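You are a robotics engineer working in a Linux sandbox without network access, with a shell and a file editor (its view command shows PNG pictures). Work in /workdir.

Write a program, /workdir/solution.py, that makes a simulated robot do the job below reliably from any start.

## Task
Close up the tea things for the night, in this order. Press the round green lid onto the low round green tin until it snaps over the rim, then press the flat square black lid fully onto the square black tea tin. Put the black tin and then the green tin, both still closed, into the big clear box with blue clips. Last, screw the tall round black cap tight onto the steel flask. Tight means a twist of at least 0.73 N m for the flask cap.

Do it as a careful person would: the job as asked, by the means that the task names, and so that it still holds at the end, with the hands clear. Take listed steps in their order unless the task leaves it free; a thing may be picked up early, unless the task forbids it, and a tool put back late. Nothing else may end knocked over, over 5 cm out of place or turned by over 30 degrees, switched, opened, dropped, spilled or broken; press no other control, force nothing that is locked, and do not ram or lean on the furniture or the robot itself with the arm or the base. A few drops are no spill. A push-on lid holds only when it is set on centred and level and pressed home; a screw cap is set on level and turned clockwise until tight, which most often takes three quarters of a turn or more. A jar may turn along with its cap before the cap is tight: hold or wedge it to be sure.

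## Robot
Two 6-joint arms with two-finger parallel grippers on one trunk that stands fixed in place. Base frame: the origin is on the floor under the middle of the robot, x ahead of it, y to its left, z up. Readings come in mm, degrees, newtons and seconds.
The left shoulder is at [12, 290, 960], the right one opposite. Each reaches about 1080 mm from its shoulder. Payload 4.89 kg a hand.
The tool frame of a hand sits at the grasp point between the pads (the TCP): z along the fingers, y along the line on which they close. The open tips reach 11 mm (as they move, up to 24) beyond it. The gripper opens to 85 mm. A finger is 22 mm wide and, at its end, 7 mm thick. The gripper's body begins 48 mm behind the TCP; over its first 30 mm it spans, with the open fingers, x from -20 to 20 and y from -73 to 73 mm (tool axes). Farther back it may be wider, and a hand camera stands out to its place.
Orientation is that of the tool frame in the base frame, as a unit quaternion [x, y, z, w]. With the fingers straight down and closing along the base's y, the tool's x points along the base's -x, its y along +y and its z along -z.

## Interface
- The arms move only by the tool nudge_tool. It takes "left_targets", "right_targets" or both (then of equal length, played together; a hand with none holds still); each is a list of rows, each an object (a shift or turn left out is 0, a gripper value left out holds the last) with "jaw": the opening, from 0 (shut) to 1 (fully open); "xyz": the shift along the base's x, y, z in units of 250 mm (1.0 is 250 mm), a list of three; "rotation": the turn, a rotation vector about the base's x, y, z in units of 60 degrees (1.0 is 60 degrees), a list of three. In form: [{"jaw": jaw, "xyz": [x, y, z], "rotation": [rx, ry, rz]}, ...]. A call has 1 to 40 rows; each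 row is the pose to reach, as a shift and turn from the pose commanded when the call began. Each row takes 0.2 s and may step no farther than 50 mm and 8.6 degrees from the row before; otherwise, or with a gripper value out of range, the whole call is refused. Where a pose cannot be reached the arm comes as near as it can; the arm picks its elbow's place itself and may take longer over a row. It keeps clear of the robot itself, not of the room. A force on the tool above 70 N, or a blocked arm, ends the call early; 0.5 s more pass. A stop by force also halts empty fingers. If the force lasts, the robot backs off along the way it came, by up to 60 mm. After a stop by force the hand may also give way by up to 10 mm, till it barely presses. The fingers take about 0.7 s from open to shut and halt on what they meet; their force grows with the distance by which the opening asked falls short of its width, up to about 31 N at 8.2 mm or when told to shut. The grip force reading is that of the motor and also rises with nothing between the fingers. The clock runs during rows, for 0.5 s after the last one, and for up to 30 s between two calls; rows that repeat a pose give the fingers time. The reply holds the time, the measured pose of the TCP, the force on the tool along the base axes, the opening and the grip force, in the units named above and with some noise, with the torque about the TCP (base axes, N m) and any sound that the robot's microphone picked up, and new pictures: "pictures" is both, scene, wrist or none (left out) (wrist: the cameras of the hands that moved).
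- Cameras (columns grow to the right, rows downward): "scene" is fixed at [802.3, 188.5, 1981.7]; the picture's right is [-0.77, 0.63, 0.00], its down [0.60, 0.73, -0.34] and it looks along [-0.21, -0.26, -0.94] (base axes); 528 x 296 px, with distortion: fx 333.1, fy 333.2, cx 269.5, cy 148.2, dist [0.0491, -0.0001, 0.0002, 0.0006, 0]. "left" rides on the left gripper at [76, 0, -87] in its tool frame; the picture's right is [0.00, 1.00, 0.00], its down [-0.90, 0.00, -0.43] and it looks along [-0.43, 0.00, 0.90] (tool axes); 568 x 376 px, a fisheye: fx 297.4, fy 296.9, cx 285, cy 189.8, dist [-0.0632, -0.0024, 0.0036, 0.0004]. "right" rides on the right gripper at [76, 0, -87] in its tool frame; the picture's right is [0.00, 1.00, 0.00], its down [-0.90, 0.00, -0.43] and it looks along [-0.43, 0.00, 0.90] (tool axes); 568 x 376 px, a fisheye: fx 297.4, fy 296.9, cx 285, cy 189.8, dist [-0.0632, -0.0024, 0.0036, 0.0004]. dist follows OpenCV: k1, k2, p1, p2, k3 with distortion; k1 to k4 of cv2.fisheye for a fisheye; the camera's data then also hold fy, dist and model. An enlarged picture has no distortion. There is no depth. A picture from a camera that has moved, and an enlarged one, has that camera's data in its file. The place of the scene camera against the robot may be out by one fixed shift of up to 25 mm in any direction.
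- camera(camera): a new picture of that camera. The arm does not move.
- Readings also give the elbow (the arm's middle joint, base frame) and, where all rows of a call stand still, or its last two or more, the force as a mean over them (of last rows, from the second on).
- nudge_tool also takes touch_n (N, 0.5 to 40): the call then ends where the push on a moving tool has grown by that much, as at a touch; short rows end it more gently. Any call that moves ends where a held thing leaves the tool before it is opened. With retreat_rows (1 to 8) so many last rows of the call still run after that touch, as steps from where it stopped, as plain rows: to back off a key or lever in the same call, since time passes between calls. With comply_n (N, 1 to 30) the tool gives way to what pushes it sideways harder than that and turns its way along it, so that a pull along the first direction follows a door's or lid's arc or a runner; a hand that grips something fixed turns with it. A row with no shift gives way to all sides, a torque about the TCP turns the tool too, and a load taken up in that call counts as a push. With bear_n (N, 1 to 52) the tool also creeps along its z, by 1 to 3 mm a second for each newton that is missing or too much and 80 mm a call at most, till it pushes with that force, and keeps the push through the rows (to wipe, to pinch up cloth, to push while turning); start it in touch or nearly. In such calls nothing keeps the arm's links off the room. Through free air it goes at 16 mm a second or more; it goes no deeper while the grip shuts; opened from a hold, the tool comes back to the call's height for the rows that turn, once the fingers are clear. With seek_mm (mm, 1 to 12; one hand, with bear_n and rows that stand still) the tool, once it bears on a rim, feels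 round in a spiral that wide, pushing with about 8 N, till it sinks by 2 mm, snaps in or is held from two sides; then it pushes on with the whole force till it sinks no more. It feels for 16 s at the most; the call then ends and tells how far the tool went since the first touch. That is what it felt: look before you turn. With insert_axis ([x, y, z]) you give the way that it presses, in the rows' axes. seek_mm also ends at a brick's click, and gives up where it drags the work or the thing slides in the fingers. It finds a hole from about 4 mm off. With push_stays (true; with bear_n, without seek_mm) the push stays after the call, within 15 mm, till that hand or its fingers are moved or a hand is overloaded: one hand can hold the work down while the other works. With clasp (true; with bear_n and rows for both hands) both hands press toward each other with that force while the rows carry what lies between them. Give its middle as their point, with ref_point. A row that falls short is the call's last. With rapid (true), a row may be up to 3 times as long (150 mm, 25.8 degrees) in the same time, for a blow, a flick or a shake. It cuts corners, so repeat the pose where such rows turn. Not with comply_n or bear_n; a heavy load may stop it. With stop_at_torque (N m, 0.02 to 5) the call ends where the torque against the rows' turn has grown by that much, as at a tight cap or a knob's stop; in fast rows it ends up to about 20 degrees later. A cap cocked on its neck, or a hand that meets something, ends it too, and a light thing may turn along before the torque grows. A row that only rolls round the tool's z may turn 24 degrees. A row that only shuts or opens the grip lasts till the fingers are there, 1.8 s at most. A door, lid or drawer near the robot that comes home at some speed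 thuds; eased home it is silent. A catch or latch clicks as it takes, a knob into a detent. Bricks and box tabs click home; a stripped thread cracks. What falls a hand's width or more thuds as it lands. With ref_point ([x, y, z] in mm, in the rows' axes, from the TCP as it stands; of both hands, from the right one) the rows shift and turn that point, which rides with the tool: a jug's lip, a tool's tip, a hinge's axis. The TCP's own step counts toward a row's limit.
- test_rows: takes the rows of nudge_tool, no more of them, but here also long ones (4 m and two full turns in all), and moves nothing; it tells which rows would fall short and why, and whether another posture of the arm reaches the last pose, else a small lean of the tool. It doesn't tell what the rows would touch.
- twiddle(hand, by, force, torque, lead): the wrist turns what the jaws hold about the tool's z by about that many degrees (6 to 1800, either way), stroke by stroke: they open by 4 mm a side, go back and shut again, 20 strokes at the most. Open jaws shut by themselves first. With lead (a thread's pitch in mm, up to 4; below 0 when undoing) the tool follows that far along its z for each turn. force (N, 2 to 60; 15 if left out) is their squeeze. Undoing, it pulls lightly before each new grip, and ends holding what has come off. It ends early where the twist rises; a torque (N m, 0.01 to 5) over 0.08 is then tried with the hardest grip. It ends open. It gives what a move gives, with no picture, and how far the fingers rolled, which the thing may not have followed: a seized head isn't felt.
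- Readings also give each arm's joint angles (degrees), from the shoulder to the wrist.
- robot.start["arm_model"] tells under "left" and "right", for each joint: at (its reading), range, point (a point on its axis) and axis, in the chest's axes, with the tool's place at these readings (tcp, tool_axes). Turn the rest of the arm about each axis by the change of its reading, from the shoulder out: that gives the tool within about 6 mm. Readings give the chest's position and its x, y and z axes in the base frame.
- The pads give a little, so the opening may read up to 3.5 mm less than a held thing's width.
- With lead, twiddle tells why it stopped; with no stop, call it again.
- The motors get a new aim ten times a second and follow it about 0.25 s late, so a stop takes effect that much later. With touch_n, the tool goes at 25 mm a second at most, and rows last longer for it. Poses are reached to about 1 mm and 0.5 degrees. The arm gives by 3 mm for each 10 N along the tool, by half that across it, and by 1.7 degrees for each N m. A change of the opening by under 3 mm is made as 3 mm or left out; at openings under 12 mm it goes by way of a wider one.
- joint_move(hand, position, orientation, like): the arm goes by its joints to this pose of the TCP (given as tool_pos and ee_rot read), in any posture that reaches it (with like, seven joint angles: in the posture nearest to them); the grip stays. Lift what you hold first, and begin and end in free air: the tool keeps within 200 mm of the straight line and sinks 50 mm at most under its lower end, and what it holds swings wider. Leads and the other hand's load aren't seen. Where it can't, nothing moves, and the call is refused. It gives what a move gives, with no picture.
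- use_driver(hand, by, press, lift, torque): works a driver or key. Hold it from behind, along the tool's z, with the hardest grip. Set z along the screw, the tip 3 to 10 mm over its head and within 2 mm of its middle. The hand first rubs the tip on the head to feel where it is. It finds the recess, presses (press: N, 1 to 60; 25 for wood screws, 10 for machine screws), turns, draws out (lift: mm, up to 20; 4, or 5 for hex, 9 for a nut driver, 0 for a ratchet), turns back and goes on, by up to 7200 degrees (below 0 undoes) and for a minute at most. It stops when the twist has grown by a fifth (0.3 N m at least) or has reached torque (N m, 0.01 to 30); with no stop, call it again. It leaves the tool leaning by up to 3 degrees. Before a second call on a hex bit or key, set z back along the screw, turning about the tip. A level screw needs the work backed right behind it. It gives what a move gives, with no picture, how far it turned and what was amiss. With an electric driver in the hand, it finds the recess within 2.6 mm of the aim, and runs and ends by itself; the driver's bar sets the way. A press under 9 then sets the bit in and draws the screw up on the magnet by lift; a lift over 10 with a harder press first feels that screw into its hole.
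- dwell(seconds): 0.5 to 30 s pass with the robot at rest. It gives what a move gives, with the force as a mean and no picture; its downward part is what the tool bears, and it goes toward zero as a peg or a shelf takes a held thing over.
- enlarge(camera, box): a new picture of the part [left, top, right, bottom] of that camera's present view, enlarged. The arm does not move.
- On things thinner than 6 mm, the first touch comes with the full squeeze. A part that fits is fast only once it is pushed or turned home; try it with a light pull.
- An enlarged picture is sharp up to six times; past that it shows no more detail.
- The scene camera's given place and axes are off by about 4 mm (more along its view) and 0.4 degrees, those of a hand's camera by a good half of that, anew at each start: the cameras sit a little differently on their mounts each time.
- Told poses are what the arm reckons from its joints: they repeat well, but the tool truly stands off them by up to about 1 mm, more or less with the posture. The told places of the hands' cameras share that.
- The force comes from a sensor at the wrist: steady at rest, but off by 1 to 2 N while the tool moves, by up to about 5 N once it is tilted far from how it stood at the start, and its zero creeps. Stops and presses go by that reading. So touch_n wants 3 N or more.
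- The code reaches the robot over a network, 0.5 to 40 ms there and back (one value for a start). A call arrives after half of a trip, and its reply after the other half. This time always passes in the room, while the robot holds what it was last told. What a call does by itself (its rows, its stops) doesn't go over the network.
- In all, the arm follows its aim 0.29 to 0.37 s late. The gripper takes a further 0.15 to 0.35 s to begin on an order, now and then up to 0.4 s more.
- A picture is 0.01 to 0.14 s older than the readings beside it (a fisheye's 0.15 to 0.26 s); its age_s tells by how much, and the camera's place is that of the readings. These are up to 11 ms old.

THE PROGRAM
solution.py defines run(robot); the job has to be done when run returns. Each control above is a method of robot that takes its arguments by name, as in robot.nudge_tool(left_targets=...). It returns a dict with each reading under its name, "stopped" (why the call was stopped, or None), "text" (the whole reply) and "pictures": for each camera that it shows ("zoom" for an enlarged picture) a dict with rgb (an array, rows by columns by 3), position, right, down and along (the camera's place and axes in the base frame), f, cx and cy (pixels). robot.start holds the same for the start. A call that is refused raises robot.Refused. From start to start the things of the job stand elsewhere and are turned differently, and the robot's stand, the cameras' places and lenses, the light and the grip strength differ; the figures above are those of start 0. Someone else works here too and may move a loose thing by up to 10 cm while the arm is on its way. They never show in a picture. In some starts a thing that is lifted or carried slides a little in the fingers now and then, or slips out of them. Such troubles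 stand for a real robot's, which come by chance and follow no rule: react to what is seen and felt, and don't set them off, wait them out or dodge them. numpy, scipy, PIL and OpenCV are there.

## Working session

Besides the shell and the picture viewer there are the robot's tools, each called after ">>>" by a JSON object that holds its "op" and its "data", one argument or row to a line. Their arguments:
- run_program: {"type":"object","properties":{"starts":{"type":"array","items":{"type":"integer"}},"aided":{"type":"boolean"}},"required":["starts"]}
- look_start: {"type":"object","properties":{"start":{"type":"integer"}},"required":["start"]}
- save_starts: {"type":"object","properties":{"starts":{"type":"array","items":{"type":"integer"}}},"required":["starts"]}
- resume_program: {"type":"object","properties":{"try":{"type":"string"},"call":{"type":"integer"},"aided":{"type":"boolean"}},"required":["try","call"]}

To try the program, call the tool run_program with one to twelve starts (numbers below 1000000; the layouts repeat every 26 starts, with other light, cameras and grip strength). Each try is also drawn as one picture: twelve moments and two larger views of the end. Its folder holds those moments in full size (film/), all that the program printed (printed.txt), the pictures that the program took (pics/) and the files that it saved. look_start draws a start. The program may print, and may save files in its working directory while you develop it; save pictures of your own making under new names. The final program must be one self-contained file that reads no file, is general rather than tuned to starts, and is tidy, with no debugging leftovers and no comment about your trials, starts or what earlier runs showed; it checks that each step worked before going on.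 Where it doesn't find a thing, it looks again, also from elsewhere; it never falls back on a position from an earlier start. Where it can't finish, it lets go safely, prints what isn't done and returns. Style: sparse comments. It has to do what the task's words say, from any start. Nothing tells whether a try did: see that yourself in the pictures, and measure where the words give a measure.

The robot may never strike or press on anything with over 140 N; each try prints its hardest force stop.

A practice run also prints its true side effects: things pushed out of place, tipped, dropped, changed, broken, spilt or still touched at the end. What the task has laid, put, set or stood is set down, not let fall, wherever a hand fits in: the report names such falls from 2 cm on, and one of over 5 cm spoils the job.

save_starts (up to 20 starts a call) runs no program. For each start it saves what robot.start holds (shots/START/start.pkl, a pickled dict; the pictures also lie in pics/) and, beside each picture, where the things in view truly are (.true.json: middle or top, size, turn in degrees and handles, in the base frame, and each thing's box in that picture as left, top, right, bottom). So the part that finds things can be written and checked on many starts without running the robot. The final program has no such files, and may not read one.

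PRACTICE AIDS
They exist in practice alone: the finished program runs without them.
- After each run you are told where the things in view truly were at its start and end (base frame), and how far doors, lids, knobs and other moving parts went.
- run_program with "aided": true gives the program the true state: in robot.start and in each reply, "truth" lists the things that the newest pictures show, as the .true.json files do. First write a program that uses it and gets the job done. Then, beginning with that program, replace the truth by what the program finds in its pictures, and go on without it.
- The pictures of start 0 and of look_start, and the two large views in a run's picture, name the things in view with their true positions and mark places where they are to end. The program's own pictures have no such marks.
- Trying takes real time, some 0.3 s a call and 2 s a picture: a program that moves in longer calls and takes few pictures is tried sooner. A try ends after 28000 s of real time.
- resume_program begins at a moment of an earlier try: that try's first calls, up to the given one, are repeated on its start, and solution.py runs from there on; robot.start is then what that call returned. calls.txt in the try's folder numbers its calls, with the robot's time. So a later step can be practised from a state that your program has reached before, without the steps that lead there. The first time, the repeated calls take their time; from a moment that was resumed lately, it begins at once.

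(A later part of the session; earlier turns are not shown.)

```bash
cd /workdir && cat src/70_job.py; cat dev/trace.py
```

```text
# ---------------------------------------------------------------- the job

TIGHT, TIGHT_ENOUGH = 0.95, 0.83
FLASK_BORNE = 2.8
SHUT_TIP = 24.0
ATTEMPTS = 5
PROBES = 1.3 * np.array([(0, 0), (-1, 0), (1, 0), (0, 1), (0, -1), (-1, 1), (1, -1), (1, 1), (-1, -1)])


class Job(Rig):

    def __init__(self, robot):
        super().__init__(robot)
        self.loose = set(KINDS) - {kind for kind in KINDS if kind.startswith("closed")}
        self.flask_home, self.flask_hand = None, None

    # -- gripping and letting go

    def back_off(self, hand, distance):
        self.body.follow(hand, [backed(self.body.aim[hand], distance)], 18)

    def let_go(self, hand):
        self.holds.pop(hand, None)
        self.body.jaws(hand, OPEN)
        self.body.aim[hand] = self.body.pose(hand)

    def grasp(self, hand, name, grip, run_up, force):
        """From `run_up` away, move in on a thing and grip it; tells whether it is between the pads."""
        body, thing, start = self.body, self.things[name], backed(grip, run_up)
        self.go(hand, start)
        body.settle(hand, start)
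        body.feel(hand, (grip - start)[:3], force)
        short = np.linalg.norm(body.pose(hand)[:3] - grip[:3])
        if short < 2.5 and abs(body.jaws(hand, 0) - 2 * thing.body.half_y) < 3:
            return True
        self.let_go(hand)
        self.back_off(hand, run_up - short)
        return False

    def lift(self, hand, name, height):
        """Raise a gripped thing; tells whether it came along."""
        thing = self.things[name]
        self.holds[hand] = Hold(name, thing, self.body.pose(hand))
        try:
            self.body.follow(hand, [raised(self.body.aim[hand], height)], 10)
        except Trouble:
            self.let_go(hand)
            self.back_off(hand, SIDE_RUN_UP if name == "flask" else 25)
            return False
        del self.things[name]
        return True

    def grip_from_above(self, hand, name, pitch, near=None):
        under = [n for n, t in self.things.items() if n != "box" and t.beside(self.things[name].xy) < 0]
        for _ in range(3):
            grip = self.access(hand, grips(self.things[name], pitch), self.things[name], under, near)
            self.locate(hand, name, raised(grip, 70))
            thing = self.things[name]
            grip = self.access(hand, grips(thing, pitch), thing, under, self.body.aim[hand])
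            if self.grasp(hand, name, grip, KINDS[thing.kind].depth + 12, 4):
                return
        raise Trouble(f"the {name} can't be gripped")

    def take(self, hand, name, pitch, near=None):
        for _ in range(4):
            self.grip_from_above(hand, name, pitch, near)
            if self.lift(hand, name, self.world.run_up(self.things[name]) + 15):
                return
        raise Trouble(f"the {name} keeps slipping out of the fingers")

    def hover(self, hand, goal, onto=None, near=None):
        """Bring the held thing over its goal; gives the pose that stands it there."""
        hold, run_up = self.holds[hand], self.world.run_up(goal)
        pose = self.access(hand, hold.placings(goal), goal, [onto], self.body.aim[hand] if near is None else near)
        self.go(hand, raised(pose, run_up))
        self.look(hand)
        pose = self.access(hand, hold.placings(goal), goal, [onto], pose)
        self.go(hand, raised(pose, run_up))
        return pose

    def lower(self, hand, pose):
        """Come down on a pose from above it; gives how far above it the hand was stopped."""
        body = self.body
        body.settle(hand, np.r_[pose[:2], body.aim[hand][2], pose[3:]])
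        for height, step in ((20, 5.0), (-12, 1.1)):
            drop = body.aim[hand][2] - pose[2] - height
            if drop > 5 and body.feel(hand, -drop * UP, 4, step):
                return body.pose(hand)[2] - pose[2]
        return -np.inf

    def leave(self, hand, foot=None):
        """Let go of the held thing where it stands, and draw back clear of it."""
        hold = self.holds[hand]
        thing = hold.thing(self.body.pose(hand))
        self.things[hold.name] = thing = thing if foot is None else replace(thing, foot=foot)
        self.let_go(hand)
        rise = KINDS[thing.kind].depth + max(self.world.run_up(thing) - thing.body.height, 0) + 20
        self.back_off(hand, SIDE_RUN_UP if hold.name == "flask" else rise)

    def set_down(self, hand, spot):
        if not -8 < self.lower(hand, self.hover(hand, spot)) < 20:
            self.back_off(hand, 25)
            raise Trouble(f"the {spot.kind} does not come to stand on the bench")
        self.leave(hand, BENCH)

    def fetch(self, name, goal, onto=None):
        """Take a thing with the hand that can bring it to the goal, by way of a relay if need be."""
        _, hand, pitch = self.world.carry(name, goal, onto)
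        if hand is None:
            spot = self.world.relay(name, goal, onto)
            if spot is None:
                raise Trouble(f"the {name} can't be brought to its place")
            self.set_down(self.fetch(name, spot), spot)
            return self.fetch(name, goal, onto)
        self.park(other(hand))
        self.take(hand, name, pitch)
        return hand

    def set_on(self, hand, vessel, above, near=None):
        """Bring the held cover down onto its vessel until it snaps or is at most `above` its seat.
        Where it catches on the rim, try a little to each side."""
        body, hold, snaps = self.body, self.holds[hand], self.body.snaps
        goal = seat(self.things[vessel], COVERS[vessel])
        self.locate(hand, vessel, raised(self.access(hand, hold.placings(goal), goal, [vessel], near), 90))
        goal = seat(self.things[vessel], COVERS[vessel])
        pose = self.hover(hand, goal, vessel, near)
        for aside in PROBES:
            if any(aside):
                body.follow(hand, [raised(body.aim[hand], 4)], 10)
                pose = self.access(hand, hold.placings(goal), goal, [vessel], pose)
            proud = self.lower(hand, pose + np.r_[turn2(pose[3]) @ aside, 0, 0, 0, 0])
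            if proud > above:
                self.look(hand)
                proud = hold.thing(body.pose(hand)).foot - goal.foot
            if body.snaps > snaps or -6 < proud <= above:
                return
            if proud < 0:
                break
        self.back_off(hand, 35)
        raise Trouble(f"the {COVERS[vessel]} does not go onto the {vessel}")

    # -- the tins

    def close_tin(self, tin):
        lid, snaps = COVERS[tin], self.body.snaps
        if lid in self.things:
            hand = self.fetch(lid, seat(self.things[tin], lid), tin)
            self.set_on(hand, tin, 5, self.body.aim[hand])
            if self.body.snaps == snaps:
                self.body.feel(hand, -10 * UP, 10, 1.2)
            self.leave(hand)
            self.things[tin] = closed(self.things[tin])
            del self.things[lid]
        else:
            hand = self.world.carry(tin, self.things[tin])[1] or "left"
            self.park(other(hand))
        self.locate(hand, tin, raised(self.body.aim[hand], 40))
        proud = self.press(hand, tin)
        if abs(proud) > 2.5:
            thing = self.things[tin]
            self.things[tin] = replace(thing, kind=tin)
            self.things[lid] = replace(thing, kind=lid, foot=seat(self.things[tin], lid).foot + max(proud, 0))
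            raise Trouble(f"the {lid} is not home")
        self.loose.discard(lid)

    def press(self, hand, tin):
        """Press the middle of a lid with the shut fingers; gives how proud the lid then stands."""
        body, thing = self.body, self.things[tin]
        for pitch in PITCHES:
            room, grip = self.world.access(hand, grips(thing, pitch), thing, [tin], near=body.aim[hand])
            if room >= LEAST_ROOM:
                break
        tip = rotation(grip).apply([11 * np.sign(pitch), 0, SHUT_TIP])
        pose = np.r_[np.r_[thing.xy, thing.top] - tip, grip[3:]]
        self.go(hand, raised(pose, 20))
        body.jaws(hand, 0)
        body.feel(hand, -26 * UP, 4, 2.5)
        if body.pose(hand)[2] - pose[2] < 6:
            body.feel(hand, -24 * UP, 24, 1.5)
        proud = body.pose(hand)[2] - pose[2]
        self.back_off(hand, 20)
        body.jaws(hand, OPEN)
        return proud

    def stow_tin(self, tin):
        if self.floor is None:
            hand = min(HANDS, key=lambda h: np.linalg.norm(self.things["box"].xy - shoulder(h)))
            self.park(other(hand))
            self.study_box(hand)
        place = self.world.box_spot(tin, self.floor)
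        hand = self.fetch(tin, self.world.in_box(tin, place))
        goal = self.world.in_box(tin, place)
        pose = self.access(hand, self.holds[hand].placings(goal), goal, [], self.body.aim[hand])
        self.go(hand, raised(pose, self.world.run_up(goal) + 30))
        self.follow_box(self.look(hand, "box"))
        goal = self.world.in_box(tin, place)
        above = self.lower(hand, self.hover(hand, goal))
        if not -8 < above < 20:
            self.back_off(hand, self.world.run_up(goal) - max(above, -10))
            self.floor = None
            raise Trouble(f"the {tin} does not come to stand in the box")
        self.leave(hand)
        self.locate(hand, "box", self.body.aim[hand])
        self.locate(hand, tin, self.body.aim[hand])
        if not self.world.boxed(self.things[tin]):
            raise Trouble(f"the {tin} is not in the box")
        self.loose.discard(tin)

    # -- the flask

    def hold_flask(self, hand):
        for _ in range(3):
            flask = self.things["flask"]
            grip = self.access(hand, side_grips(flask), flask, ["flask"])
            self.locate(hand, "flask", raised(grip, 150))
            flask = self.things["flask"]
            grip = self.access(hand, side_grips(flask), flask, ["flask"])
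            self.go(hand, backed(grip, SIDE_RUN_UP))
            seen, quality = refine([self.look(hand)], flask, (4, 2, 1.2))
            across = turn2(grip[3])[:, 1] @ (seen.xy - flask.xy)
            if quality > 0.4 and abs(across) < 3 and self.grasp(hand, "flask", grip, SIDE_RUN_UP, 3):
                return
        raise Trouble("the flask can't be gripped")

    def carry_flask(self, hand, grip):
        """Carry the gripped flask just above the bench, in short legs, until the hand is over this grip
        or no longer bears its weight, and stand it. Tells whether it hung free all the way."""
        body = self.body
        empty = body.weight(hand)
        if not self.lift(hand, "flask", 18):
            return False
        legs = list(sampled(self.way(hand, np.r_[grip[:2], body.aim[hand][2], grip[3:]], 40), 22)[1:])
        while (hanging := body.weight(hand) - empty > FLASK_BORNE) and legs:
            body.follow(hand, [legs.pop(0)], 14)
        if hanging and not body.feel(hand, -30 * UP, 4, 2.0):
            raise Trouble("the flask does not come to stand on the bench")
        if hanging:
            self.things["flask"] = replace(self.holds[hand].thing(body.pose(hand)), foot=BENCH)
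            self.renew_grip(hand)
        else:
            self.leave(hand, BENCH)
        return hanging

    def renew_grip(self, hand):
        """Let the flask settle, and grip it again at the usual height."""
        self.let_go(hand)
        aim = self.body.aim[hand]
        self.body.follow(hand, [np.r_[aim[:2], BENCH + FLASK_GRIP, aim[3:]]], 10)
        if abs(self.body.jaws(hand, 0) - 2 * self.things["flask"].body.half_y) > 3:
            raise Trouble("the flask is not between the pads")

    def move_flask(self, hand, spot, choose_grip):
        """Bring the flask to a spot, and end up holding it there."""
        for _ in range(10):
            if self.body.width(hand) > OPEN - 2:
                self.hold_flask(hand)
            if np.linalg.norm(spot.xy - self.things["flask"].xy) < 10 or self.carry_flask(hand, choose_grip()):
                return
        raise Trouble("the flask keeps slipping in the fingers")

    def cap_flask(self):
        holder = self.flask_hand = self.world.flask_station(HANDS)[0]
        turner = other(holder)
        self.park(turner)
        self.hold_flask(holder)
        self.flask_home = self.flask_home or self.things["flask"]
        _, grip, spot = self.world.flask_station([holder])
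        self.move_flask(holder, spot, lambda: grip)
        wound = make_pose(spot.xy, 0, stroke_limits(turner, spot.xy)[0])
        if "cap" in self.things:
            self.take(turner, "cap", 0, wound)
            self.set_on(turner, "flask", 8, wound)
        else:
            self.grip_from_above(turner, "flask", 0, wound)
        self.tighten(turner)
        self.back_off(turner, 45)

    def tighten(self, hand):
        """Turn the gripped cap clockwise, stroke by stroke, until it is tight."""
        body = self.body
        axis = self.holds[hand].thing(body.pose(hand)).xy if hand in self.holds else body.pose(hand)[:2]
        high, low = stroke_limits(hand, axis)
        idle = body.readings[f"{hand}_moment"][2]

        def turn(angles, **options):
            at = body.aim[hand]
            poses = [np.r_[axis + turn2(-a) @ (at[:2] - axis), at[2], at[3] - a, at[4:]] for a in angles]
            return body.play(hand, poses, **options)

        def make_room(angle):
            if body.aim[hand][3] - low < angle:
                self.let_go(hand)
                pose = make_pose(axis, grips(self.things["flask"], 0)[0, 2], high)
                body.follow(hand, [pose])
                body.settle(hand, pose)
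                if abs(body.jaws(hand, 0) - 2 * KINDS["cap"].body.half_y) > 3:
                    raise Trouble("the cap is not between the pads")

        def binds():
            angles = np.arange(4, min(body.aim[hand][3] - low, 100), 4)
            return turn(angles, bear_n=5, stop_at_torque=0.25)["stopped"]

        if hand in self.holds:
            start = body.aim[hand][3]
            if binds():
                turn(np.arange(-4, body.aim[hand][3] - start - 12, -4))
                self.back_off(hand, 35)
                raise Trouble("the cap binds before it is down")
            del self.holds[hand]
            self.things["flask"] = closed(self.things["flask"])
            self.loose.discard("cap")
        for _ in range(10):
            make_room(25)
            if binds():
                break
        most, twists = 0.0, 0
        while most < TIGHT and twists < 26:
            make_room(3)
            most, twists = max(most, turn([1.5, 3, 3])[f"{hand}_moment"][2] - idle), twists + 1
        self.let_go(hand)
        if most < TIGHT_ENOUGH:
            self.back_off(hand, 45)
            raise Trouble(f"the cap is only as tight as {most:.2f} N m")

    def put_flask_back(self):
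        hand, home = self.flask_hand, replace(self.flask_home, kind="closed flask")

        def unturning_grip():
            spin = self.body.aim[hand][3] + home.yaw - self.things["flask"].yaw
            poses = side_grips(home)
            return self.access(hand, poses[np.argsort(np.abs(poses[:, 3] - spin))[:5]], home, ["flask"])

        self.park(other(hand))
        if np.linalg.norm(home.xy - self.things["flask"].xy) > 15:
            if self.body.width(hand) < OPEN - 2:
                self.renew_grip(hand)
            self.move_flask(hand, home, unturning_grip)
        if self.body.width(hand) < OPEN - 2:
            self.let_go(hand)
            self.back_off(hand, SIDE_RUN_UP)

    # -- the whole

    def make_safe(self):
        """Set down what is held, open the hands and bring them clear."""
        for hand in HANDS:
            hold = self.holds.get(hand)
            if hold is not None and self.body.width(hand) > 60:
                if hold.name == "flask":
                    self.body.feel(hand, -100 * UP, 4, 2.5)
                    self.leave(hand, BENCH)
                else:
                    self.set_down(hand, replace(hold.origin, foot=BENCH))
            elif self.body.width(hand) < OPEN - 2:
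                self.let_go(hand)
                self.back_off(hand, SIDE_RUN_UP if self.body.aim[hand][4] > 60 else 50)
        for hand in sorted(HANDS, key=lambda h: -self.body.aim[h][2]):
            self.park(hand)

    def perform(self, step):
        """Do a step; after trouble, take stock and try again."""
        for attempt in range(ATTEMPTS):
            try:
                if attempt or self.world.fence is None:
                    self.make_safe()
                    self.survey(sorted(self.loose))
                    if self.world.fence is None:
                        self.world.mark_out()
                step()
                return True
            except Trouble as trouble:
                print(f"Trouble: {trouble}.")
        return False


def run(robot):
    job = Job(robot)
    steps = [("closing the green tin", lambda: job.close_tin("green tin")),
             ("closing the black tin", lambda: job.close_tin("black tin")),
             ("putting the black tin into the box", lambda: job.stow_tin("black tin")),
             ("putting the green tin into the box", lambda: job.stow_tin("green tin")),
             ("screwing the cap onto the flask", job.cap_flask),
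             ("putting the flask back", job.put_flask_back)]
    while steps and job.perform(steps[0][1]):
        del steps[0]
    try:
        job.make_safe()
    except Trouble as trouble:
        print(f"The hands may not be clear: {trouble}.")
    print("Not done: " + ", ".join(text for text, _ in steps) + "." if steps else "Done.")


# ---- development trace (not part of the final program)
import pickle as _pickle, time as _time
_LOG, _DEPTH = [], [0]
_NAMES = {'green tin': 'matcha tin', 'black tin': 'tea tin', 'flask': 'steel flask', 'green lid': 'matcha tin lid', 'black lid': 'lid', 'cap': 'flask cap', 'box': 'clip box'}
def _fmt(a):
    if isinstance(a, Thing): return f'{a.kind}({a.x:.1f},{a.y:.1f},y{a.yaw:.1f},f{a.foot:.1f})'
    if isinstance(a, np.ndarray): return str(np.round(a, 1).tolist()) if a.size < 10 else '[..]'
    if isinstance(a, (float, np.floating)): return f'{a:.2f}'
    if isinstance(a, (tuple, list)): return '(' + ','.join(_fmt(x) for x in a) + ')' if len(a) < 9 else '[..]'
    if isinstance(a, dict): return '{' + ', '.join(_fmt(v) for v in a.values()) + '}'
    if isinstance(a, (View, Hold, Floor)): return type(a).__name__
    return 'f' if callable(a) else str(a)
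_STATE = {'t': 0.0, 'n': 0}
def _say(text): print(f"{_STATE['t']:6.1f} #{_STATE['n']:<4d}" + '  ' * _DEPTH[0] + text)
def _trace(cls, name, enter=True, result=True):
    raw = cls.__dict__[name]; f = raw.__func__ if isinstance(raw, staticmethod) else raw
    def g(*a, **k):
        args = ' '.join(_fmt(x) for x in a[0 if isinstance(raw, staticmethod) else 1:])
        if enter: _say(f'{name} {args}')
        _DEPTH[0] += enter
        try: r = f(*a, **k)
        finally: _DEPTH[0] -= enter
        if result and (r is not None or not enter): _say(f'{name} {"" if enter else args} -> {_fmt(r)}')
        return r
    setattr(cls, name, staticmethod(g) if isinstance(raw, staticmethod) else g)
for _n in list(Job.__dict__):
    if not _n.startswith('_') and _n not in ('perform', 'back_off', 'let_go'): _trace(Job, _n)
for _n in ('survey', 'calibrate', 'study_box'): _trace(Rig, _n)
for _n in ('identify', 'recognise'): _trace(Rig, _n, enter=False)
_trace(Body, 'weight', enter=False)
for _n in ('box_spot', 'flask_station', 'relay'): _trace(World, _n, enter=False)
_fit = fit_outline
def fit_outline(views, kind, place, start, *a, **k):
    p, q = _fit(views, kind, place, start, *a, **k)
    if kind != 'box' and (q > 0.5 or start[0] == 0 or start[0] > 100): _say(f'. fit {kind} {np.round(p, 2).tolist()} q{q:.2f}')
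    return p, q
_refine = refine
def refine(views, thing, *a, **k):
    t, q = _refine(views, thing, *a, **k)
    if t.kind == 'box': _say(f'. fit {_fmt(t)} q{q:.2f}')
    return t, q
_call = Body.call
def _traced_call(self, name, **args):
    r = _call(self, name, **args)
    _STATE['n'] += 1; _STATE['t'] = r.get('t', _STATE['t'])
    hand = 'left' if 'left_targets' in args else 'right'
    if name == 'camera':
        h = args['camera']; p = r['pictures'][h]
        job = _STATE['job']
        _LOG.append(dict(n=_STATE['n'], hand=h, pic={**p, 'rgb': None}, png=cv2.imencode('.png', p['rgb'])[1], pose=self.pose(h), width=self.width(h), mount=job.mounts.get(h),
                         things={k: vars(v) for k, v in job.things.items()}, truth=r.get('truth'),
                         hold=None if h not in job.holds else dict(name=job.holds[h].name, origin=vars(job.holds[h].origin), turn=job.holds[h].turn, middle=job.holds[h].middle)))
        tr = [f"{k}{t['centre']}y{t['yaw']}t{t['tilt']}" for k, v in _NAMES.items() for t in r.get('truth') or [] if t['name'] == v and np.hypot(*(np.array(t['centre'][:2]) - self.pose(h)[:2])) < 130]
        _say(f'. pic{len(_LOG) - 1} {h} at {_fmt(self.pose(h))} ' + ' '.join(tr))
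    elif name == 'nudge_tool' and (r['stopped'] or r.get('heard') or any(k in args for k in ('touch_n', 'bear_n')) or 'jaw' in args[hand + '_targets'][0] or _STATE.get('all')):
        _say(f". {hand} {_fmt(self.pose(hand))} w{r[hand + '_grip_width']} g{r[hand + '_finger_force']} F{r[hand + '_ft_force']} Mz{r[hand + '_moment'][2]} {r.get('heard') or ''} {(r['stopped'] or '').split(';')[0][10:]}")
    return r
Body.call = _traced_call
_check = Rig.check_hold
def _traced_check(hold, pose, view):
    before = hold.middle.copy(); _check(hold, pose, view)
    if np.linalg.norm(hold.middle - before) > 2.5: _say(f'SLID {hold.name} {_fmt(hold.middle - before)} tilt {np.degrees(np.arccos(min(1, hold.turn[:, 2] @ hold.as_gripped[0][:, 2]))):.1f}')
Rig.check_hold = staticmethod(_traced_check)
_rec = Rig.recognise
def _traced_rec(self, view, name):
    r = _rec(self, view, name)
    if r is not None and np.linalg.norm(r.xy - self.things[name].xy) > 15: _say(f'MOVED {name} {np.linalg.norm(r.xy - self.things[name].xy):.0f}')
    return r
Rig.recognise = _traced_rec
_init = Job.__init__
def _traced_init(self, robot):
    _init(self, robot); _STATE['job'] = self
Job.__init__ = _traced_init
_tighten = Job.tighten
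def _traced_tighten(self, *a):
    _STATE['all'] = True
    try: return _tighten(self, *a)
    finally: _STATE['all'] = False
Job.tighten = _traced_tighten
ATTEMPTS = 3
_run = run
def run(robot):
    import sys
    out = sys.stdout
    class Tee:
        def __init__(s): s.f = open('trace.txt', 'w'); s.line = ''
        def write(s, t):
            s.f.write(t); s.line += t
            if s.line.endswith('\n'):
                if ' #' not in s.line[:9]: out.write(f"[{_STATE['t']:.0f}s #{_STATE['n']}] " + s.line)
                s.line = ''
        def flush(s): s.f.flush(); out.flush()
    sys.stdout = Tee()
    try: _run(robot)
    finally:
        print(f'cpu {_time.process_time():.0f}s pictures {len(_LOG)}')
        sys.stdout.flush(); sys.stdout = out
        _pickle.dump(_LOG, open('log.pkl', 'wb'))
```

>>> {"op": "run_program", "data": {
  "starts": [100,101,102,103,104,105,106,107,108,109,110,111]
}}

```text
start 100: the program ran to its end; ended at 542 s after 272 calls; force stops 0; side effects: none; picture: runs/023_start100/film.png
truly, at the start (base frame, mm): matcha tin middle [544.0, 83.0, 872.0], turned 169.0 degrees; tea tin middle [816.0, 100.0, 906.0], turned 78.0 degrees; clip box middle [746.0, -350.0, 900.0], turned -90.0 degrees; steel flask middle [1009.0, 147.0, 990.0], turned 160.0 degrees; lid middle [600.0, 270.0, 859.0], turned -90.0 degrees; matcha tin lid middle [550.0, -40.0, 856.0], turned -90.0 degrees
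truly, at the end (base frame, mm): matcha tin middle [752.0, -373.0, 883.0], turned -117.0 degrees; tea tin middle [661.0, -305.0, 910.0], turned -1.0 degrees; clip box middle [746.0, -350.0, 900.0], turned -90.0 degrees; steel flask middle [1011.0, 146.0, 990.0], turned 158.0 degrees
truly, parts that move: left box clip turns from 0 (shut) to 198 (open) degrees: 196.7 at the start, 196.7 to 196.7 on the way, 196.7 at the end; middle bench drawer slides from 0 (shut) to 340 (open) mm: 0 at the start, 0 to 0 on the way, 0 at the end; right box clip turns from 0 (shut) to 198 (open) degrees: 196.7 at the start, 196.7 to 196.7 on the way, 196.7 at the end
[542s #272] Done.
[542s #272] cpu 28s pictures 39

start 101: the program ran to its end; ended at 567 s after 291 calls; force stops 0; side effects: none; picture: runs/023_start101/film.png
truly, at the start (base frame, mm): matcha tin middle [671.0, 234.0, 872.0], turned 128.0 degrees; tea tin middle [776.0, 482.0, 906.0], turned 106.0 degrees; clip box middle [746.0, -250.0, 900.0], turned -90.0 degrees; steel flask middle [970.0, -97.0, 990.0], turned 95.0 degrees; left box clip middle [750.0, -137.0, 922.0], turned to 196.7 degrees (shut 0.0, open 198.0); matcha tin lid middle [550.0, 60.0, 856.0], turned -90.0 degrees
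truly, at the end (base frame, mm): matcha tin middle [758.0, -274.0, 883.0], turned 99.0 degrees; tea tin middle [661.0, -206.0, 910.0], turned 1.0 degrees; clip box middle [746.0, -250.0, 900.0], turned -90.0 degrees; steel flask middle [973.0, -99.0, 990.0], turned 82.0 degrees
truly, parts that move: left box clip turns from 0 (shut) to 198 (open) degrees: 196.7 at the start, 196.7 to 196.7 on the way, 196.7 at the end; right box clip turns from 0 (shut) to 198 (open) degrees: 196.7 at the start, 196.7 to 196.7 on the way, 196.7 at the end
[567s #291] Done.
[567s #291] cpu 28s pictures 39

start 102: the program ran to its end; ended at 525 s after 248 calls; force stops 0; side effects: none; picture: runs/023_start102/film.png
truly, at the start (base frame, mm): matcha tin middle [648.0, 255.0, 872.0], turned -57.0 degrees; tea tin middle [834.0, 355.0, 906.0], turned 68.0 degrees; clip box middle [746.0, -250.0, 900.0], turned -90.0 degrees; steel flask middle [780.0, 141.0, 990.0], turned -20.0 degrees
truly, at the end (base frame, mm): matcha tin middle [759.0, -273.0, 883.0], turned -57.0 degrees; tea tin middle [662.0, -203.0, 910.0], turned 0.0 degrees; clip box middle [746.0, -250.0, 900.0], turned -90.0 degrees; steel flask middle [779.0, 141.0, 990.0], turned -23.0 degrees
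truly, parts that move: left box clip turns from 0 (shut) to 198 (open) degrees: 196.7 at the start, 196.7 to 196.7 on the way, 196.7 at the end; right box clip turns from 0 (shut) to 198 (open) degrees: 196.7 at the start, 196.7 to 196.7 on the way, 196.7 at the end
[525s #248] Done.
[525s #248] cpu 30s pictures 41

start 103: the program ran to its end; ended at 532 s after 266 calls; force stops 0; side effects: none; picture: runs/023_start103/film.png
truly, at the start (base frame, mm): matcha tin middle [409.0, 319.0, 872.0], turned -172.0 degrees; tea tin middle [812.0, 380.0, 906.0], turned -131.0 degrees; clip box middle [696.0, -300.0, 900.0], turned -90.0 degrees; steel flask middle [874.0, 235.0, 990.0], turned -89.0 degrees; lid middle [550.0, 320.0, 859.0], turned -90.0 degrees; matcha tin lid middle [500.0, 10.0, 856.0], turned -90.0 degrees
truly, at the end (base frame, mm): matcha tin middle [709.0, -322.0, 883.0], turned -127.0 degrees; tea tin middle [611.0, -258.0, 910.0], turned 90.0 degrees; clip box middle [696.0, -300.0, 900.0], turned -90.0 degrees; steel flask middle [876.0, 234.0, 990.0], turned -89.0 degrees
truly, parts that move: left box clip turns from 0 (shut) to 198 (open) degrees: 196.7 at the start, 196.7 to 196.7 on the way, 196.7 at the end; right box clip turns from 0 (shut) to 198 (open) degrees: 196.7 at the start, 196.7 to 196.7 on the way, 196.7 at the end; middle bench drawer slides from 0 (shut) to 340 (open) mm: 0 at the start, 0 to 0 on the way, 0 at the end; left bench drawer slides from 0 (shut) to 340 (open) mm: 0 at the start, 0 to 0 on the way, 0 at the end
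[532s #266] Done.
[532s #266] cpu 32s pictures 39

start 104: the program ran to its end; ended at 534 s after 272 calls; force stops 0; side effects: none; picture: runs/023_start104/film.png
truly, at the start (base frame, mm): matcha tin middle [563.0, 86.0, 872.0], turned -176.0 degrees; tea tin middle [753.0, 196.0, 906.0], turned 65.0 degrees; clip box middle [796.0, -350.0, 900.0], turned -90.0 degrees; steel flask middle [939.0, -90.0, 990.0], turned 61.0 degrees
truly, at the end (base frame, mm): matcha tin middle [804.0, -375.0, 883.0], turned -101.0 degrees; tea tin middle [713.0, -305.0, 910.0], turned 90.0 degrees; clip box middle [796.0, -350.0, 900.0], turned -90.0 degrees; steel flask middle [939.0, -91.0, 990.0], turned 52.0 degrees
truly, parts that move: left box clip turns from 0 (shut) to 198 (open) degrees: 196.7 at the start, 196.7 to 196.7 on the way, 196.7 at the end; middle bench drawer slides from 0 (shut) to 340 (open) mm: 0 at the start, 0 to 0 on the way, 0 at the end; left bench drawer slides from 0 (shut) to 340 (open) mm: 0 at the start, 0 to 0 on the way, 0 at the end; right box clip turns from 0 (shut) to 198 (open) degrees: 196.7 at the start, 196.7 to 196.7 on the way, 196.7 at the end
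[534s #272] Done.
[534s #272] cpu 30s pictures 39

start 105: the program ran to its end; ended at 553 s after 272 calls; force stops 0; side effects: none; picture: runs/023_start105/film.png
truly, at the start (base frame, mm): matcha tin middle [516.0, 189.0, 872.0], turned -163.0 degrees; tea tin middle [773.0, 457.0, 906.0], turned -29.0 degrees; clip box middle [696.0, -300.0, 900.0], turned -90.0 degrees; steel flask middle [837.0, 8.0, 990.0], turned 176.0 degrees; matcha tin lid middle [500.0, 10.0, 856.0], turned -90.0 degrees
truly, at the end (base frame, mm): matcha tin middle [704.0, -326.0, 883.0], turned -103.0 degrees; tea tin middle [612.0, -254.0, 910.0], turned -90.0 degrees; clip box middle [696.0, -300.0, 900.0], turned -90.0 degrees; steel flask middle [839.0, 8.0, 990.0], turned 173.0 degrees
truly, parts that move: left box clip turns from 0 (shut) to 198 (open) degrees: 196.7 at the start, 196.7 to 196.7 on the way, 196.7 at the end; right box clip turns from 0 (shut) to 198 (open) degrees: 196.7 at the start, 196.7 to 196.7 on the way, 196.7 at the end; middle bench drawer slides from 0 (shut) to 340 (open) mm: 0 at the start, 0 to 0 on the way, 0 at the end
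[553s #272] Done.
[553s #272] cpu 31s pictures 41

start 106: the program ran to its end; ended at 576 s after 301 calls; force stops 0; side effects: none; picture: runs/023_start106/film.png
truly, at the start (base frame, mm): matcha tin middle [588.0, 125.0, 872.0], turned 170.0 degrees; tea tin middle [734.0, 266.0, 906.0], turned 30.0 degrees; clip box middle [746.0, -300.0, 900.0], turned -90.0 degrees; steel flask middle [992.0, 124.0, 990.0], turned 136.0 degrees; matcha tin lid middle [550.0, 10.0, 856.0], turned -90.0 degrees; lid middle [600.0, 320.0, 859.0], turned -90.0 degrees
truly, at the end (base frame, mm): matcha tin middle [760.0, -322.0, 883.0], turned -116.0 degrees; tea tin middle [661.0, -256.0, 910.0], turned -90.0 degrees; clip box middle [746.0, -300.0, 900.0], turned -90.0 degrees; steel flask middle [993.0, 122.0, 990.0], turned 128.0 degrees
truly, parts that move: left box clip turns from 0 (shut) to 198 (open) degrees: 196.7 at the start, 196.7 to 196.7 on the way, 196.7 at the end; right box clip turns from 0 (shut) to 198 (open) degrees: 196.7 at the start, 196.7 to 196.7 on the way, 196.7 at the end; middle bench drawer slides from 0 (shut) to 340 (open) mm: 0 at the start, 0 to 0 on the way, 0 at the end
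[576s #301] Done.
[576s #301] cpu 28s pictures 41

start 107: the program ran to its end; ended at 554 s after 289 calls; force stops 0; side effects: none; picture: runs/023_start107/film.png
truly, at the start (base frame, mm): matcha tin middle [497.0, 200.0, 872.0], turned -100.0 degrees; tea tin middle [731.0, 336.0, 906.0], turned -26.0 degrees; clip box middle [746.0, -300.0, 900.0], turned -90.0 degrees; steel flask middle [994.0, 52.0, 990.0], turned -5.0 degrees; matcha tin lid middle [550.0, 10.0, 856.0], turned -90.0 degrees; left box clip middle [750.0, -187.0, 922.0], turned to 196.7 degrees (shut 0.0, open 198.0); flask cap middle [700.0, -70.0, 873.0], turned -90.0 degrees
truly, at the end (base frame, mm): matcha tin middle [760.0, -325.0, 883.0], turned -40.0 degrees; tea tin middle [663.0, -255.0, 910.0], turned -90.0 degrees; clip box middle [746.0, -300.0, 900.0], turned -90.0 degrees; steel flask middle [1001.0, 48.0, 990.0], turned 0.0 degrees
truly, parts that move: left box clip turns from 0 (shut) to 198 (open) degrees: 196.7 at the start, 196.7 to 196.7 on the way, 196.7 at the end; right box clip turns from 0 (shut) to 198 (open) degrees: 196.7 at the start, 196.7 to 196.7 on the way, 196.7 at the end; middle bench drawer slides from 0 (shut) to 340 (open) mm: 0 at the start, 0 to 0 on the way, 0 at the end; left bench drawer slides from 0 (shut) to 340 (open) mm: 0 at the start, 0 to 0 on the way, 0 at the end
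[554s #289] Done.
[554s #289] cpu 31s pictures 40

start 108: the program ran to its end; ended at 534 s after 269 calls; force stops 0; side effects: none; picture: runs/023_start108/film.png
truly, at the start (base frame, mm): matcha tin middle [568.0, 69.0, 872.0], turned 169.0 degrees; tea tin middle [785.0, 203.0, 906.0], turned 172.0 degrees; clip box middle [596.0, -300.0, 900.0], turned -90.0 degrees; steel flask middle [916.0, -68.0, 990.0], turned 98.0 degrees; matcha tin lid middle [400.0, 10.0, 856.0], turned -90.0 degrees; lid middle [450.0, 320.0, 859.0], turned -90.0 degrees; left box clip middle [600.0, -186.0, 922.0], turned to 196.7 degrees (shut 0.0, open 198.0); flask cap middle [550.0, -70.0, 873.0], turned -90.0 degrees
truly, at the end (base frame, mm): matcha tin middle [603.0, -323.0, 883.0], turned -116.0 degrees; tea tin middle [511.0, -255.0, 910.0], turned 90.0 degrees; clip box middle [596.0, -300.0, 900.0], turned -90.0 degrees; steel flask middle [917.0, -70.0, 990.0], turned 98.0 degrees
truly, parts that move: left box clip turns from 0 (shut) to 198 (open) degrees: 196.7 at the start, 196.7 to 196.7 on the way, 196.7 at the end; right box clip turns from 0 (shut) to 198 (open) degrees: 196.7 at the start, 196.7 to 196.7 on the way, 196.7 at the end
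[534s #269] Done.
[534s #269] cpu 30s pictures 39

start 109: the program ran to its end; ended at 532 s after 278 calls; force stops 0; side effects: none; picture: runs/023_start109/film.png
truly, at the start (base frame, mm): matcha tin middle [608.0, 137.0, 872.0], turned -92.0 degrees; tea tin middle [603.0, -2.0, 906.0], turned 57.0 degrees; clip box middle [646.0, -350.0, 900.0], turned -90.0 degrees; steel flask middle [982.0, -71.0, 990.0], turned 55.0 degrees; left box clip middle [650.0, -236.0, 922.0], turned to 196.7 degrees (shut 0.0, open 198.0); flask cap middle [600.0, -120.0, 873.0], turned -90.0 degrees; matcha tin lid middle [450.0, -40.0, 856.0], turned -90.0 degrees; china spoon middle [578.0, -386.0, 859.0], turned 178.0 degrees
truly, at the end (base frame, mm): matcha tin middle [654.0, -374.0, 883.0], turned -17.0 degrees; tea tin middle [562.0, -306.0, 910.0], turned 90.0 degrees; clip box middle [646.0, -350.0, 900.0], turned -90.0 degrees; steel flask middle [984.0, -74.0, 990.0], turned 52.0 degrees
truly, parts that move: left box clip turns from 0 (shut) to 198 (open) degrees: 196.7 at the start, 196.7 to 196.7 on the way, 196.7 at the end; right box clip turns from 0 (shut) to 198 (open) degrees: 196.7 at the start, 196.7 to 196.7 on the way, 196.7 at the end
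[532s #278] Done.
[532s #278] cpu 30s pictures 40

start 110: the program ran to its end; ended at 563 s after 279 calls; force stops 0; side effects: none; picture: runs/023_start110/film.png
truly, at the start (base frame, mm): matcha tin middle [504.0, 119.0, 872.0], turned -180.0 degrees; tea tin middle [770.0, 270.0, 906.0], turned 170.0 degrees; clip box middle [796.0, -300.0, 900.0], turned -90.0 degrees; steel flask middle [898.0, 214.0, 990.0], turned 10.0 degrees
truly, at the end (base frame, mm): matcha tin middle [808.0, -325.0, 883.0], turned 61.0 degrees; tea tin middle [711.0, -256.0, 910.0], turned 90.0 degrees; clip box middle [796.0, -300.0, 900.0], turned -90.0 degrees; steel flask middle [899.0, 213.0, 990.0], turned 10.0 degrees
truly, parts that move: left box clip turns from 0 (shut) to 198 (open) degrees: 196.7 at the start, 196.7 to 196.7 on the way, 196.7 at the end; right box clip turns from 0 (shut) to 198 (open) degrees: 196.7 at the start, 196.7 to 196.7 on the way, 196.7 at the end; middle bench drawer slides from 0 (shut) to 340 (open) mm: 0 at the start, 0 to 0 on the way, 0 at the end; left bench drawer slides from 0 (shut) to 340 (open) mm: 0 at the start, 0 to 0 on the way, 0 at the end
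[564s #279] Done.
[564s #279] cpu 33s pictures 41

start 111: the program ran to its end; ended at 522 s after 265 calls; force stops 0; side effects: none; picture: runs/023_start111/film.png
truly, at the start (base frame, mm): matcha tin middle [644.0, 205.0, 872.0], turned -116.0 degrees; tea tin middle [777.0, 102.0, 906.0], turned -28.0 degrees; clip box middle [846.0, -250.0, 900.0], turned -90.0 degrees; steel flask middle [917.0, 88.0, 990.0], turned 60.0 degrees
truly, at the end (base frame, mm): matcha tin middle [854.0, -274.0, 883.0], turned -101.0 degrees; tea tin middle [762.0, -204.0, 910.0], turned 0.0 degrees; clip box middle [846.0, -250.0, 900.0], turned -90.0 degrees; steel flask middle [918.0, 88.0, 990.0], turned 60.0 degrees
truly, parts that move: left box clip turns from 0 (shut) to 198 (open) degrees: 196.7 at the start, 196.7 to 196.7 on the way, 196.7 at the end; right box clip turns from 0 (shut) to 198 (open) degrees: 196.7 at the start, 196.7 to 196.7 on the way, 196.7 at the end
[522s #265] Done.
[522s #265] cpu 30s pictures 39
```

```bash
cd /workdir && dev/sum.sh 023; cat dev/sum.sh; ls runs/023_start100; ls runs/023_start100/film
```

```text
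== 023_start100: snaps 2; lower 0.8 1.4 1.0 6.9 2.4 ; press -0.5 0.0 ; Mz 1.03
== 023_start101: snaps 2; lower 1.0 0.6 0.1 7.0 4.1 ; press -0.6 1.0 ; Mz 0.96
 135.4 #65 SLID black lid [0.0, 0.0, 2.7] tilt 0.0
== 023_start102: snaps 2; lower 1.0 1.1 0.7 7.1 3.0 ; press -0.6 -0.4 ; Mz 1.05
 134.3 #60 SLID black lid [-0.0, -0.0, 4.0] tilt 0.0
 360.1 #160 carry_flask -> False
== 023_start103: snaps 2; lower 0.9 1.2 0.6 6.9 2.4 ; press -0.4 -0.1 ; Mz 1.06
== 023_start104: snaps 2; lower 1.0 1.6 -0.1 7.2 2.6 ; press -0.2 0.1 ; Mz 0.94
 240.0 #113 recognise View box -> None
== 023_start105: snaps 2; lower 1.4 1.6 0.5 6.8 2.5 ; press 0.2 0.7 ; Mz 1.05
 86.7 #38 SLID green lid [0.0, -0.0, -4.5] tilt 0.0
 371.6 #173 carry_flask -> False
== 023_start106: snaps 2; lower 1.0 1.5 0.1 7.0 2.7 ; press -0.1 1.4 ; Mz 0.97
 355.9 #171 carry_flask -> False
== 023_start107: snaps 2; lower 1.1 1.8 0.5 7.0 19.0 2.6 ; press -0.2 0.2 ; Mz 1.06
== 023_start108: snaps 2; lower 0.9 1.8 0.5 7.1 2.2 ; press 0.0 0.6 ; Mz 1.11
== 023_start109: snaps 2; lower 0.7 15.1 1.5 0.5 7.0 2.7 ; press -0.6 1.2 ; Mz 1.04
== 023_start110: snaps 2; lower 1.1 1.3 0.6 7.4 2.6 ; press -0.2 0.2 ; Mz 1.04
 229.8 #107 recognise View box -> None
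 487.2 #236 carry_flask -> False
== 023_start111: snaps 2; lower 1.1 1.2 0.7 7.1 2.5 ; press -0.1 0.0 ; Mz 1.06
 232.3 #109 recognise View box -> None
#!/bin/bash
# one-line digest of each run of a batch
for d in /workdir/runs/$1_*; do t=$d/trace.txt
echo "== $(basename $d): snaps $(grep -c snap $t); lower $(grep -E 'lower +-> ' $t | awk '{printf "%.1f ", $NF}'); press $(grep -E 'press +-> ' $t | awk '{printf "%.1f ", $NF}'); Mz $(awk '/tighten (right|left)/{on=1} /put_flask_back/{on=0} on' $t | grep -o "Mz[-0-9.]*" | tr -d 'Mz' | sort -g | tail -1)"
grep -E "carry_flask +-> False|grasp +-> False|lift +-> False|recognise.*-> None|left the tool|thud|crack|Trouble|Not done|SLID|MOVED" $t | sed 's/  */ /g' | cut -c1-150 | head -${N:-8}
done
calls.txt
film
film.png
log.pkl
pics
printed.txt
solution.py
trace.txt
00_0s.png
01_28s.png
02_61s.png
03_92s.png
04_118s.png
05_149s.png
06_178s.png
07_232s.png
08_291s.png
09_366s.png
10_455s.png
11_542s.png
```

View /workdir/runs/023_start107/film.png

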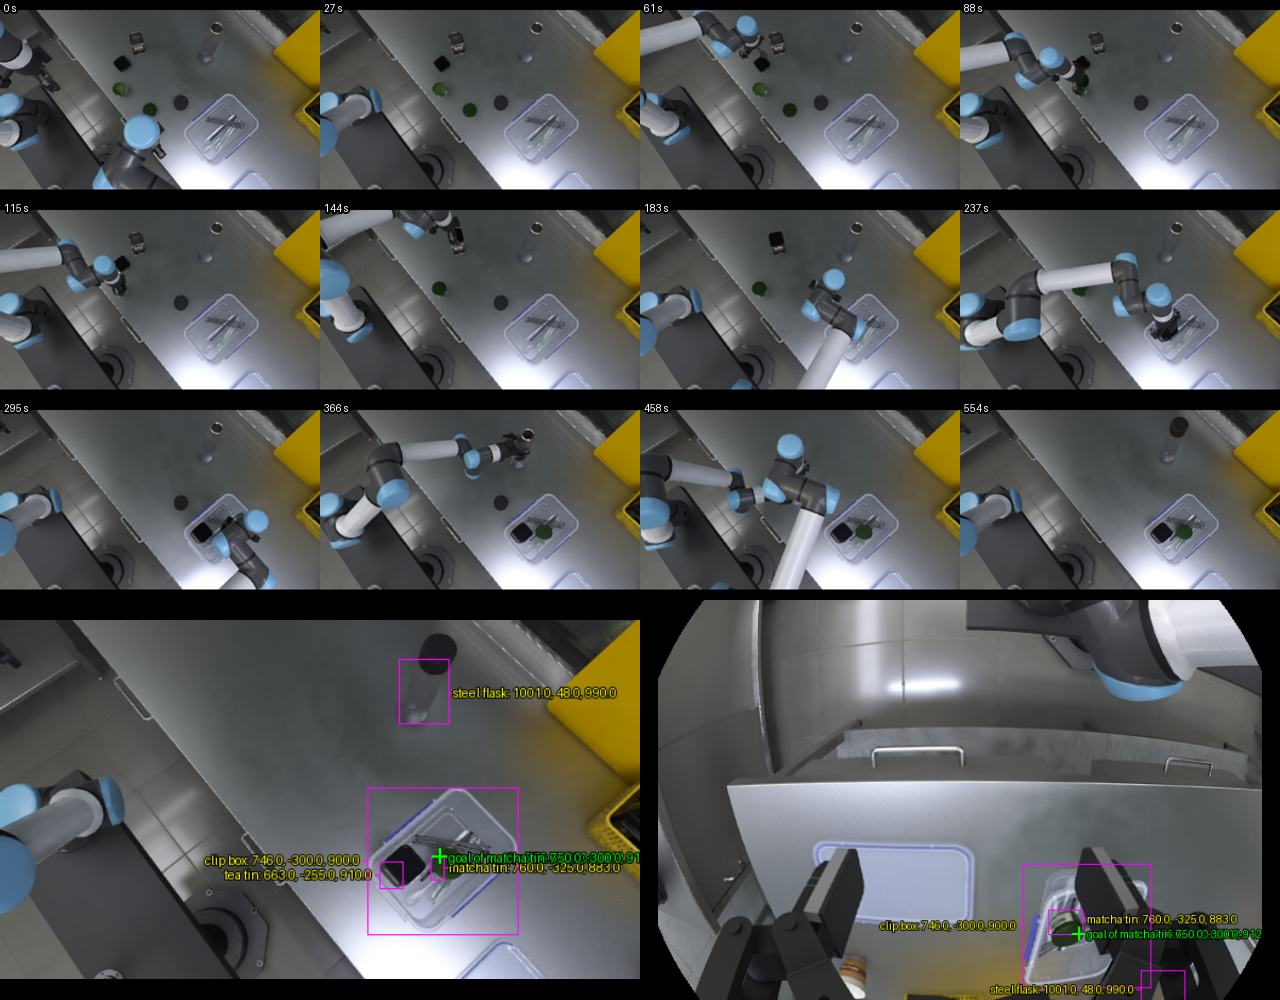

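```bash
cd /workdir && grep -l "left the tool" runs/*/trace.txt runs/*/printed.txt 2>/dev/null; for f in $(grep -l "left the tool" runs/*/trace.txt); do echo "=== $f"; grep -B12 -A14 "left the tool" $f | head -40 | sed 's/  */ /g' | cut -c1-210; done; grep -h SLID runs/*/trace.txt | sed 's/  */ /g' | awk '{$1="";$2="";print}' | sort | head -80
```

```text
runs/019_start0/trace.txt
runs/021_start62/trace.txt
runs/010_start0/printed.txt
runs/019_start0/printed.txt
runs/021_start62/printed.txt
=== runs/019_start0/trace.txt
 112.2 #51 grip_from_above left black lid 12 None
 114.7 #53 . pic14 left at [675.0, 255.5, 944.7, -27.0, 0.1, -0.1] black tin[753.0, 196.0, 906.0]y65.0t0 black lid[650.0, 270.0, 859.0]y-90.0t0
 114.7 #53 . fit black lid [650.52, 270.26, 867.38, -0.35] q1.00
 114.7 #53 recognise View black lid -> black lid(650.5,270.3,y-0.4,f850.0)
 114.7 #53 grasp left black lid [649.4, 270.3, 865.0, -0.4, 12.0, 0.0] 28 4
 120.6 #56 . left [649.8, 270.0, 865.1, -0.4, 12.0, 0.3] w85.2 g0.1 F[-0.1, 0.2, -0.4] Mz-0.04 
 122.2 #57 . left [649.9, 270.2, 865.3, -0.4, 12.2, 0.3] w81.6 g30.8 F[0.7, 0.7, 2.6] Mz-0.01 
 122.2 #57 grasp -> True
 122.2 #57 lift left black lid 30
 124.3 #58 lift -> True
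 124.3 #58 fetch -> left
 124.3 #58 set_on left black tin 5 [650.0, 270.0, 895.5, -0.5, 12.0, 0.4]
 126.1 #59 . left [653.4, 267.3, 986.8, -1.3, 12.2, 0.1] w40.8 g2.2 F[-0.3, 0.0, -0.8] Mz-0.03 row 6 (left hand): the held thing left the tool
Trouble: the left arm was stopped in row 6 (left hand): the held thing left the tool; the commanded pose is now the measured one.
 126.1 #59 make_safe 
 128.4 #60 . left [653.3, 267.2, 986.9, -1.2, 12.2, 0.2] w85.2 g0.2 F[0.2, 0.0, -0.4] Mz-0.03 
 134.1 #62 survey (black lid,black tin,box,cap,flask,green tin)
 137.2 #64 . pic15 right at [430.2, -229.3, 1300.5, -0.1, 0.0, -0.2] 
 139.9 #66 . pic16 right at [680.5, -209.6, 1300.1, -0.3, 14.8, 0.1] cap[750.0, -120.0, 873.0]y-90.0t0
 149.4 #69 . pic17 right at [789.4, -119.5, 1340.4, 164.7, -35.0, -0.2] 
 159.7 #73 . pic18 left at [429.7, 230.0, 1299.3, -0.3, 0.1, 0.0] 
 162.4 #75 . pic19 left at [680.3, 210.1, 1300.0, -0.4, 14.9, 0.0] black tin[753.0, 196.0, 906.0]y65.0t0
 170.4 #78 . pic20 left at [789.7, 119.8, 1339.7, -165.1, -35.0, 0.0] black tin[753.0, 196.0, 906.0]y65.0t0
 170.4 #78 identify (View,View,View,View,View,View) (black lid,black tin,box,cap,flask,green tin) -> {closed green tin(565.0,87.0,y0.0,f850.0), black lid(658.0,360.0,y-3.0,f850.0), cap(751.0,-120.0,y0.0,f850.0)
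 170.4 #78 close_tin black tin
 170.4 #78 fetch black lid black lid(754.0,195.0,y-27.0,f948.0) black tin
 170.4 #78 take left black lid 12
 170.4 #78 grip_from_above left black lid 12 None
=== runs/021_start62/trace.txt
 70.3 #26 . fit green lid [399.32, 9.87, -0.0, 0.07, -0.06, -0.07, -1.4, 0.23, 2.09] q0.98
 74.4 #28 . pic10 left at [422.1, -2.7, 940.1, -30.1, -0.1, -0.0] green lid[400.0, 10.0, 856.0]y-90.0t0
 74.4 #28 . fit green lid [399.27, 9.77, 862.3, -0.0] q0.98
 74.4 #28 recognise View green lid -> green lid(399.3,9.8,y-0.0,f850.0)
 74.4 #28 grasp left green lid [397.9, 10.6, 865.0, -30.0, 12.0, 0.0] 23 4
 79.2 #31 . left [398.1, 10.8, 865.2, -30.1, 12.1, -0.3] w85.1 g0.0 F[0.1, 0.0, 0.4] Mz0.04 
 80.9 #32 . left [398.0, 10.9, 865.6, -30.1, 12.1, -0.2] w78.9 g33.7 F[-0.1, -0.1, 0.3] Mz0.03 
 80.9 #32 grasp -> True
 80.9 #32 lift left green lid 30
 83.0 #33 lift -> True
 83.0 #33 fetch -> left
 83.0 #33 set_on left green tin 5 [398.4, 10.6, 895.2, -29.9, 12.2, -0.1]
 85.0 #34 . left [407.2, 25.1, 985.9, -27.7, 12.2, -0.4] w34.3 g1.9 F[-0.2, 0.0, -0.1] Mz0.02 thud row 7 (left hand): the held thing left the tool
Trouble: the left arm was stopped in row 7 (left hand): the held thing left the tool; the commanded pose is now the measured one.
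 85.0 #34 make_safe 
 87.3 #35 . left [407.1, 25.1, 985.8, -27.7, 12.2, -0.4] w84.8 g0.0 F[-0.3, -0.3, 0.0] Mz0.03 
 94.4 #37 survey (black lid,black tin,box,cap,flask,green lid,green tin)
 97.5 #39 . pic11 right at [429.9, -228.8, 1299.6, 0.1, -0.0, 0.0] 
 100.2 #41 . pic12 right at [680.3, -208.8, 1300.0, 0.1, 15.1, -0.1] box[596.0, -300.0, 900.0]y-90.0t0
 109.8 #44 . pic13 right at [789.6, -119.8, 1339.4, 165.2, -35.0, 0.0] 
 120.1 #48 . pic14 left at [430.5, 229.8, 1300.3, -0.0, 0.1, 0.2] black lid[450.0, 320.0, 859.0]y-90.0t0
 122.9 #50 . pic15 left at [680.3, 210.4, 1299.8, 0.1, 15.1, -0.0] black tin[603.0, 217.0, 906.0]y6.0t0
 130.9 #53 . pic16 left at [790.5, 119.9, 1340.0, -165.3, -35.2, -0.2] 
 130.9 #53 identify (View,View,View,View,View,View) (black lid,black tin,box,cap,flask,green lid,green tin) -> {green lid(400.0,18.0,y0.0,f850.0), cap(550.0,-69.0,y0.0,f850.0), flask(934.0,12.0,y0.0,f850.0), bl
 130.9 #53 close_tin green tin
 130.9 #53 fetch green lid green lid(571.0,306.0,y0.0,f885.0) green tin
 130.9 #53 take left green lid 12
 130.9 #53 grip_from_above left green lid 12 None
  SLID black lid [-0.0, -0.0, 4.0] tilt 0.0
  SLID black lid [0.0, 0.0, 2.7] tilt 0.0
  SLID black lid [0.6, 0.0, 2.7] tilt 0.0
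  SLID cap [-0.0, 0.0, -2.8] tilt 0.0
  SLID cap [0.0, -0.0, 2.8] tilt 0.0
  SLID cap [0.0, 0.0, -3.7] tilt 0.0
  SLID green lid [0.0, -0.0, -4.5] tilt 0.0
  SLID green lid [0.0, 0.0, -3.9] tilt 0.0
```

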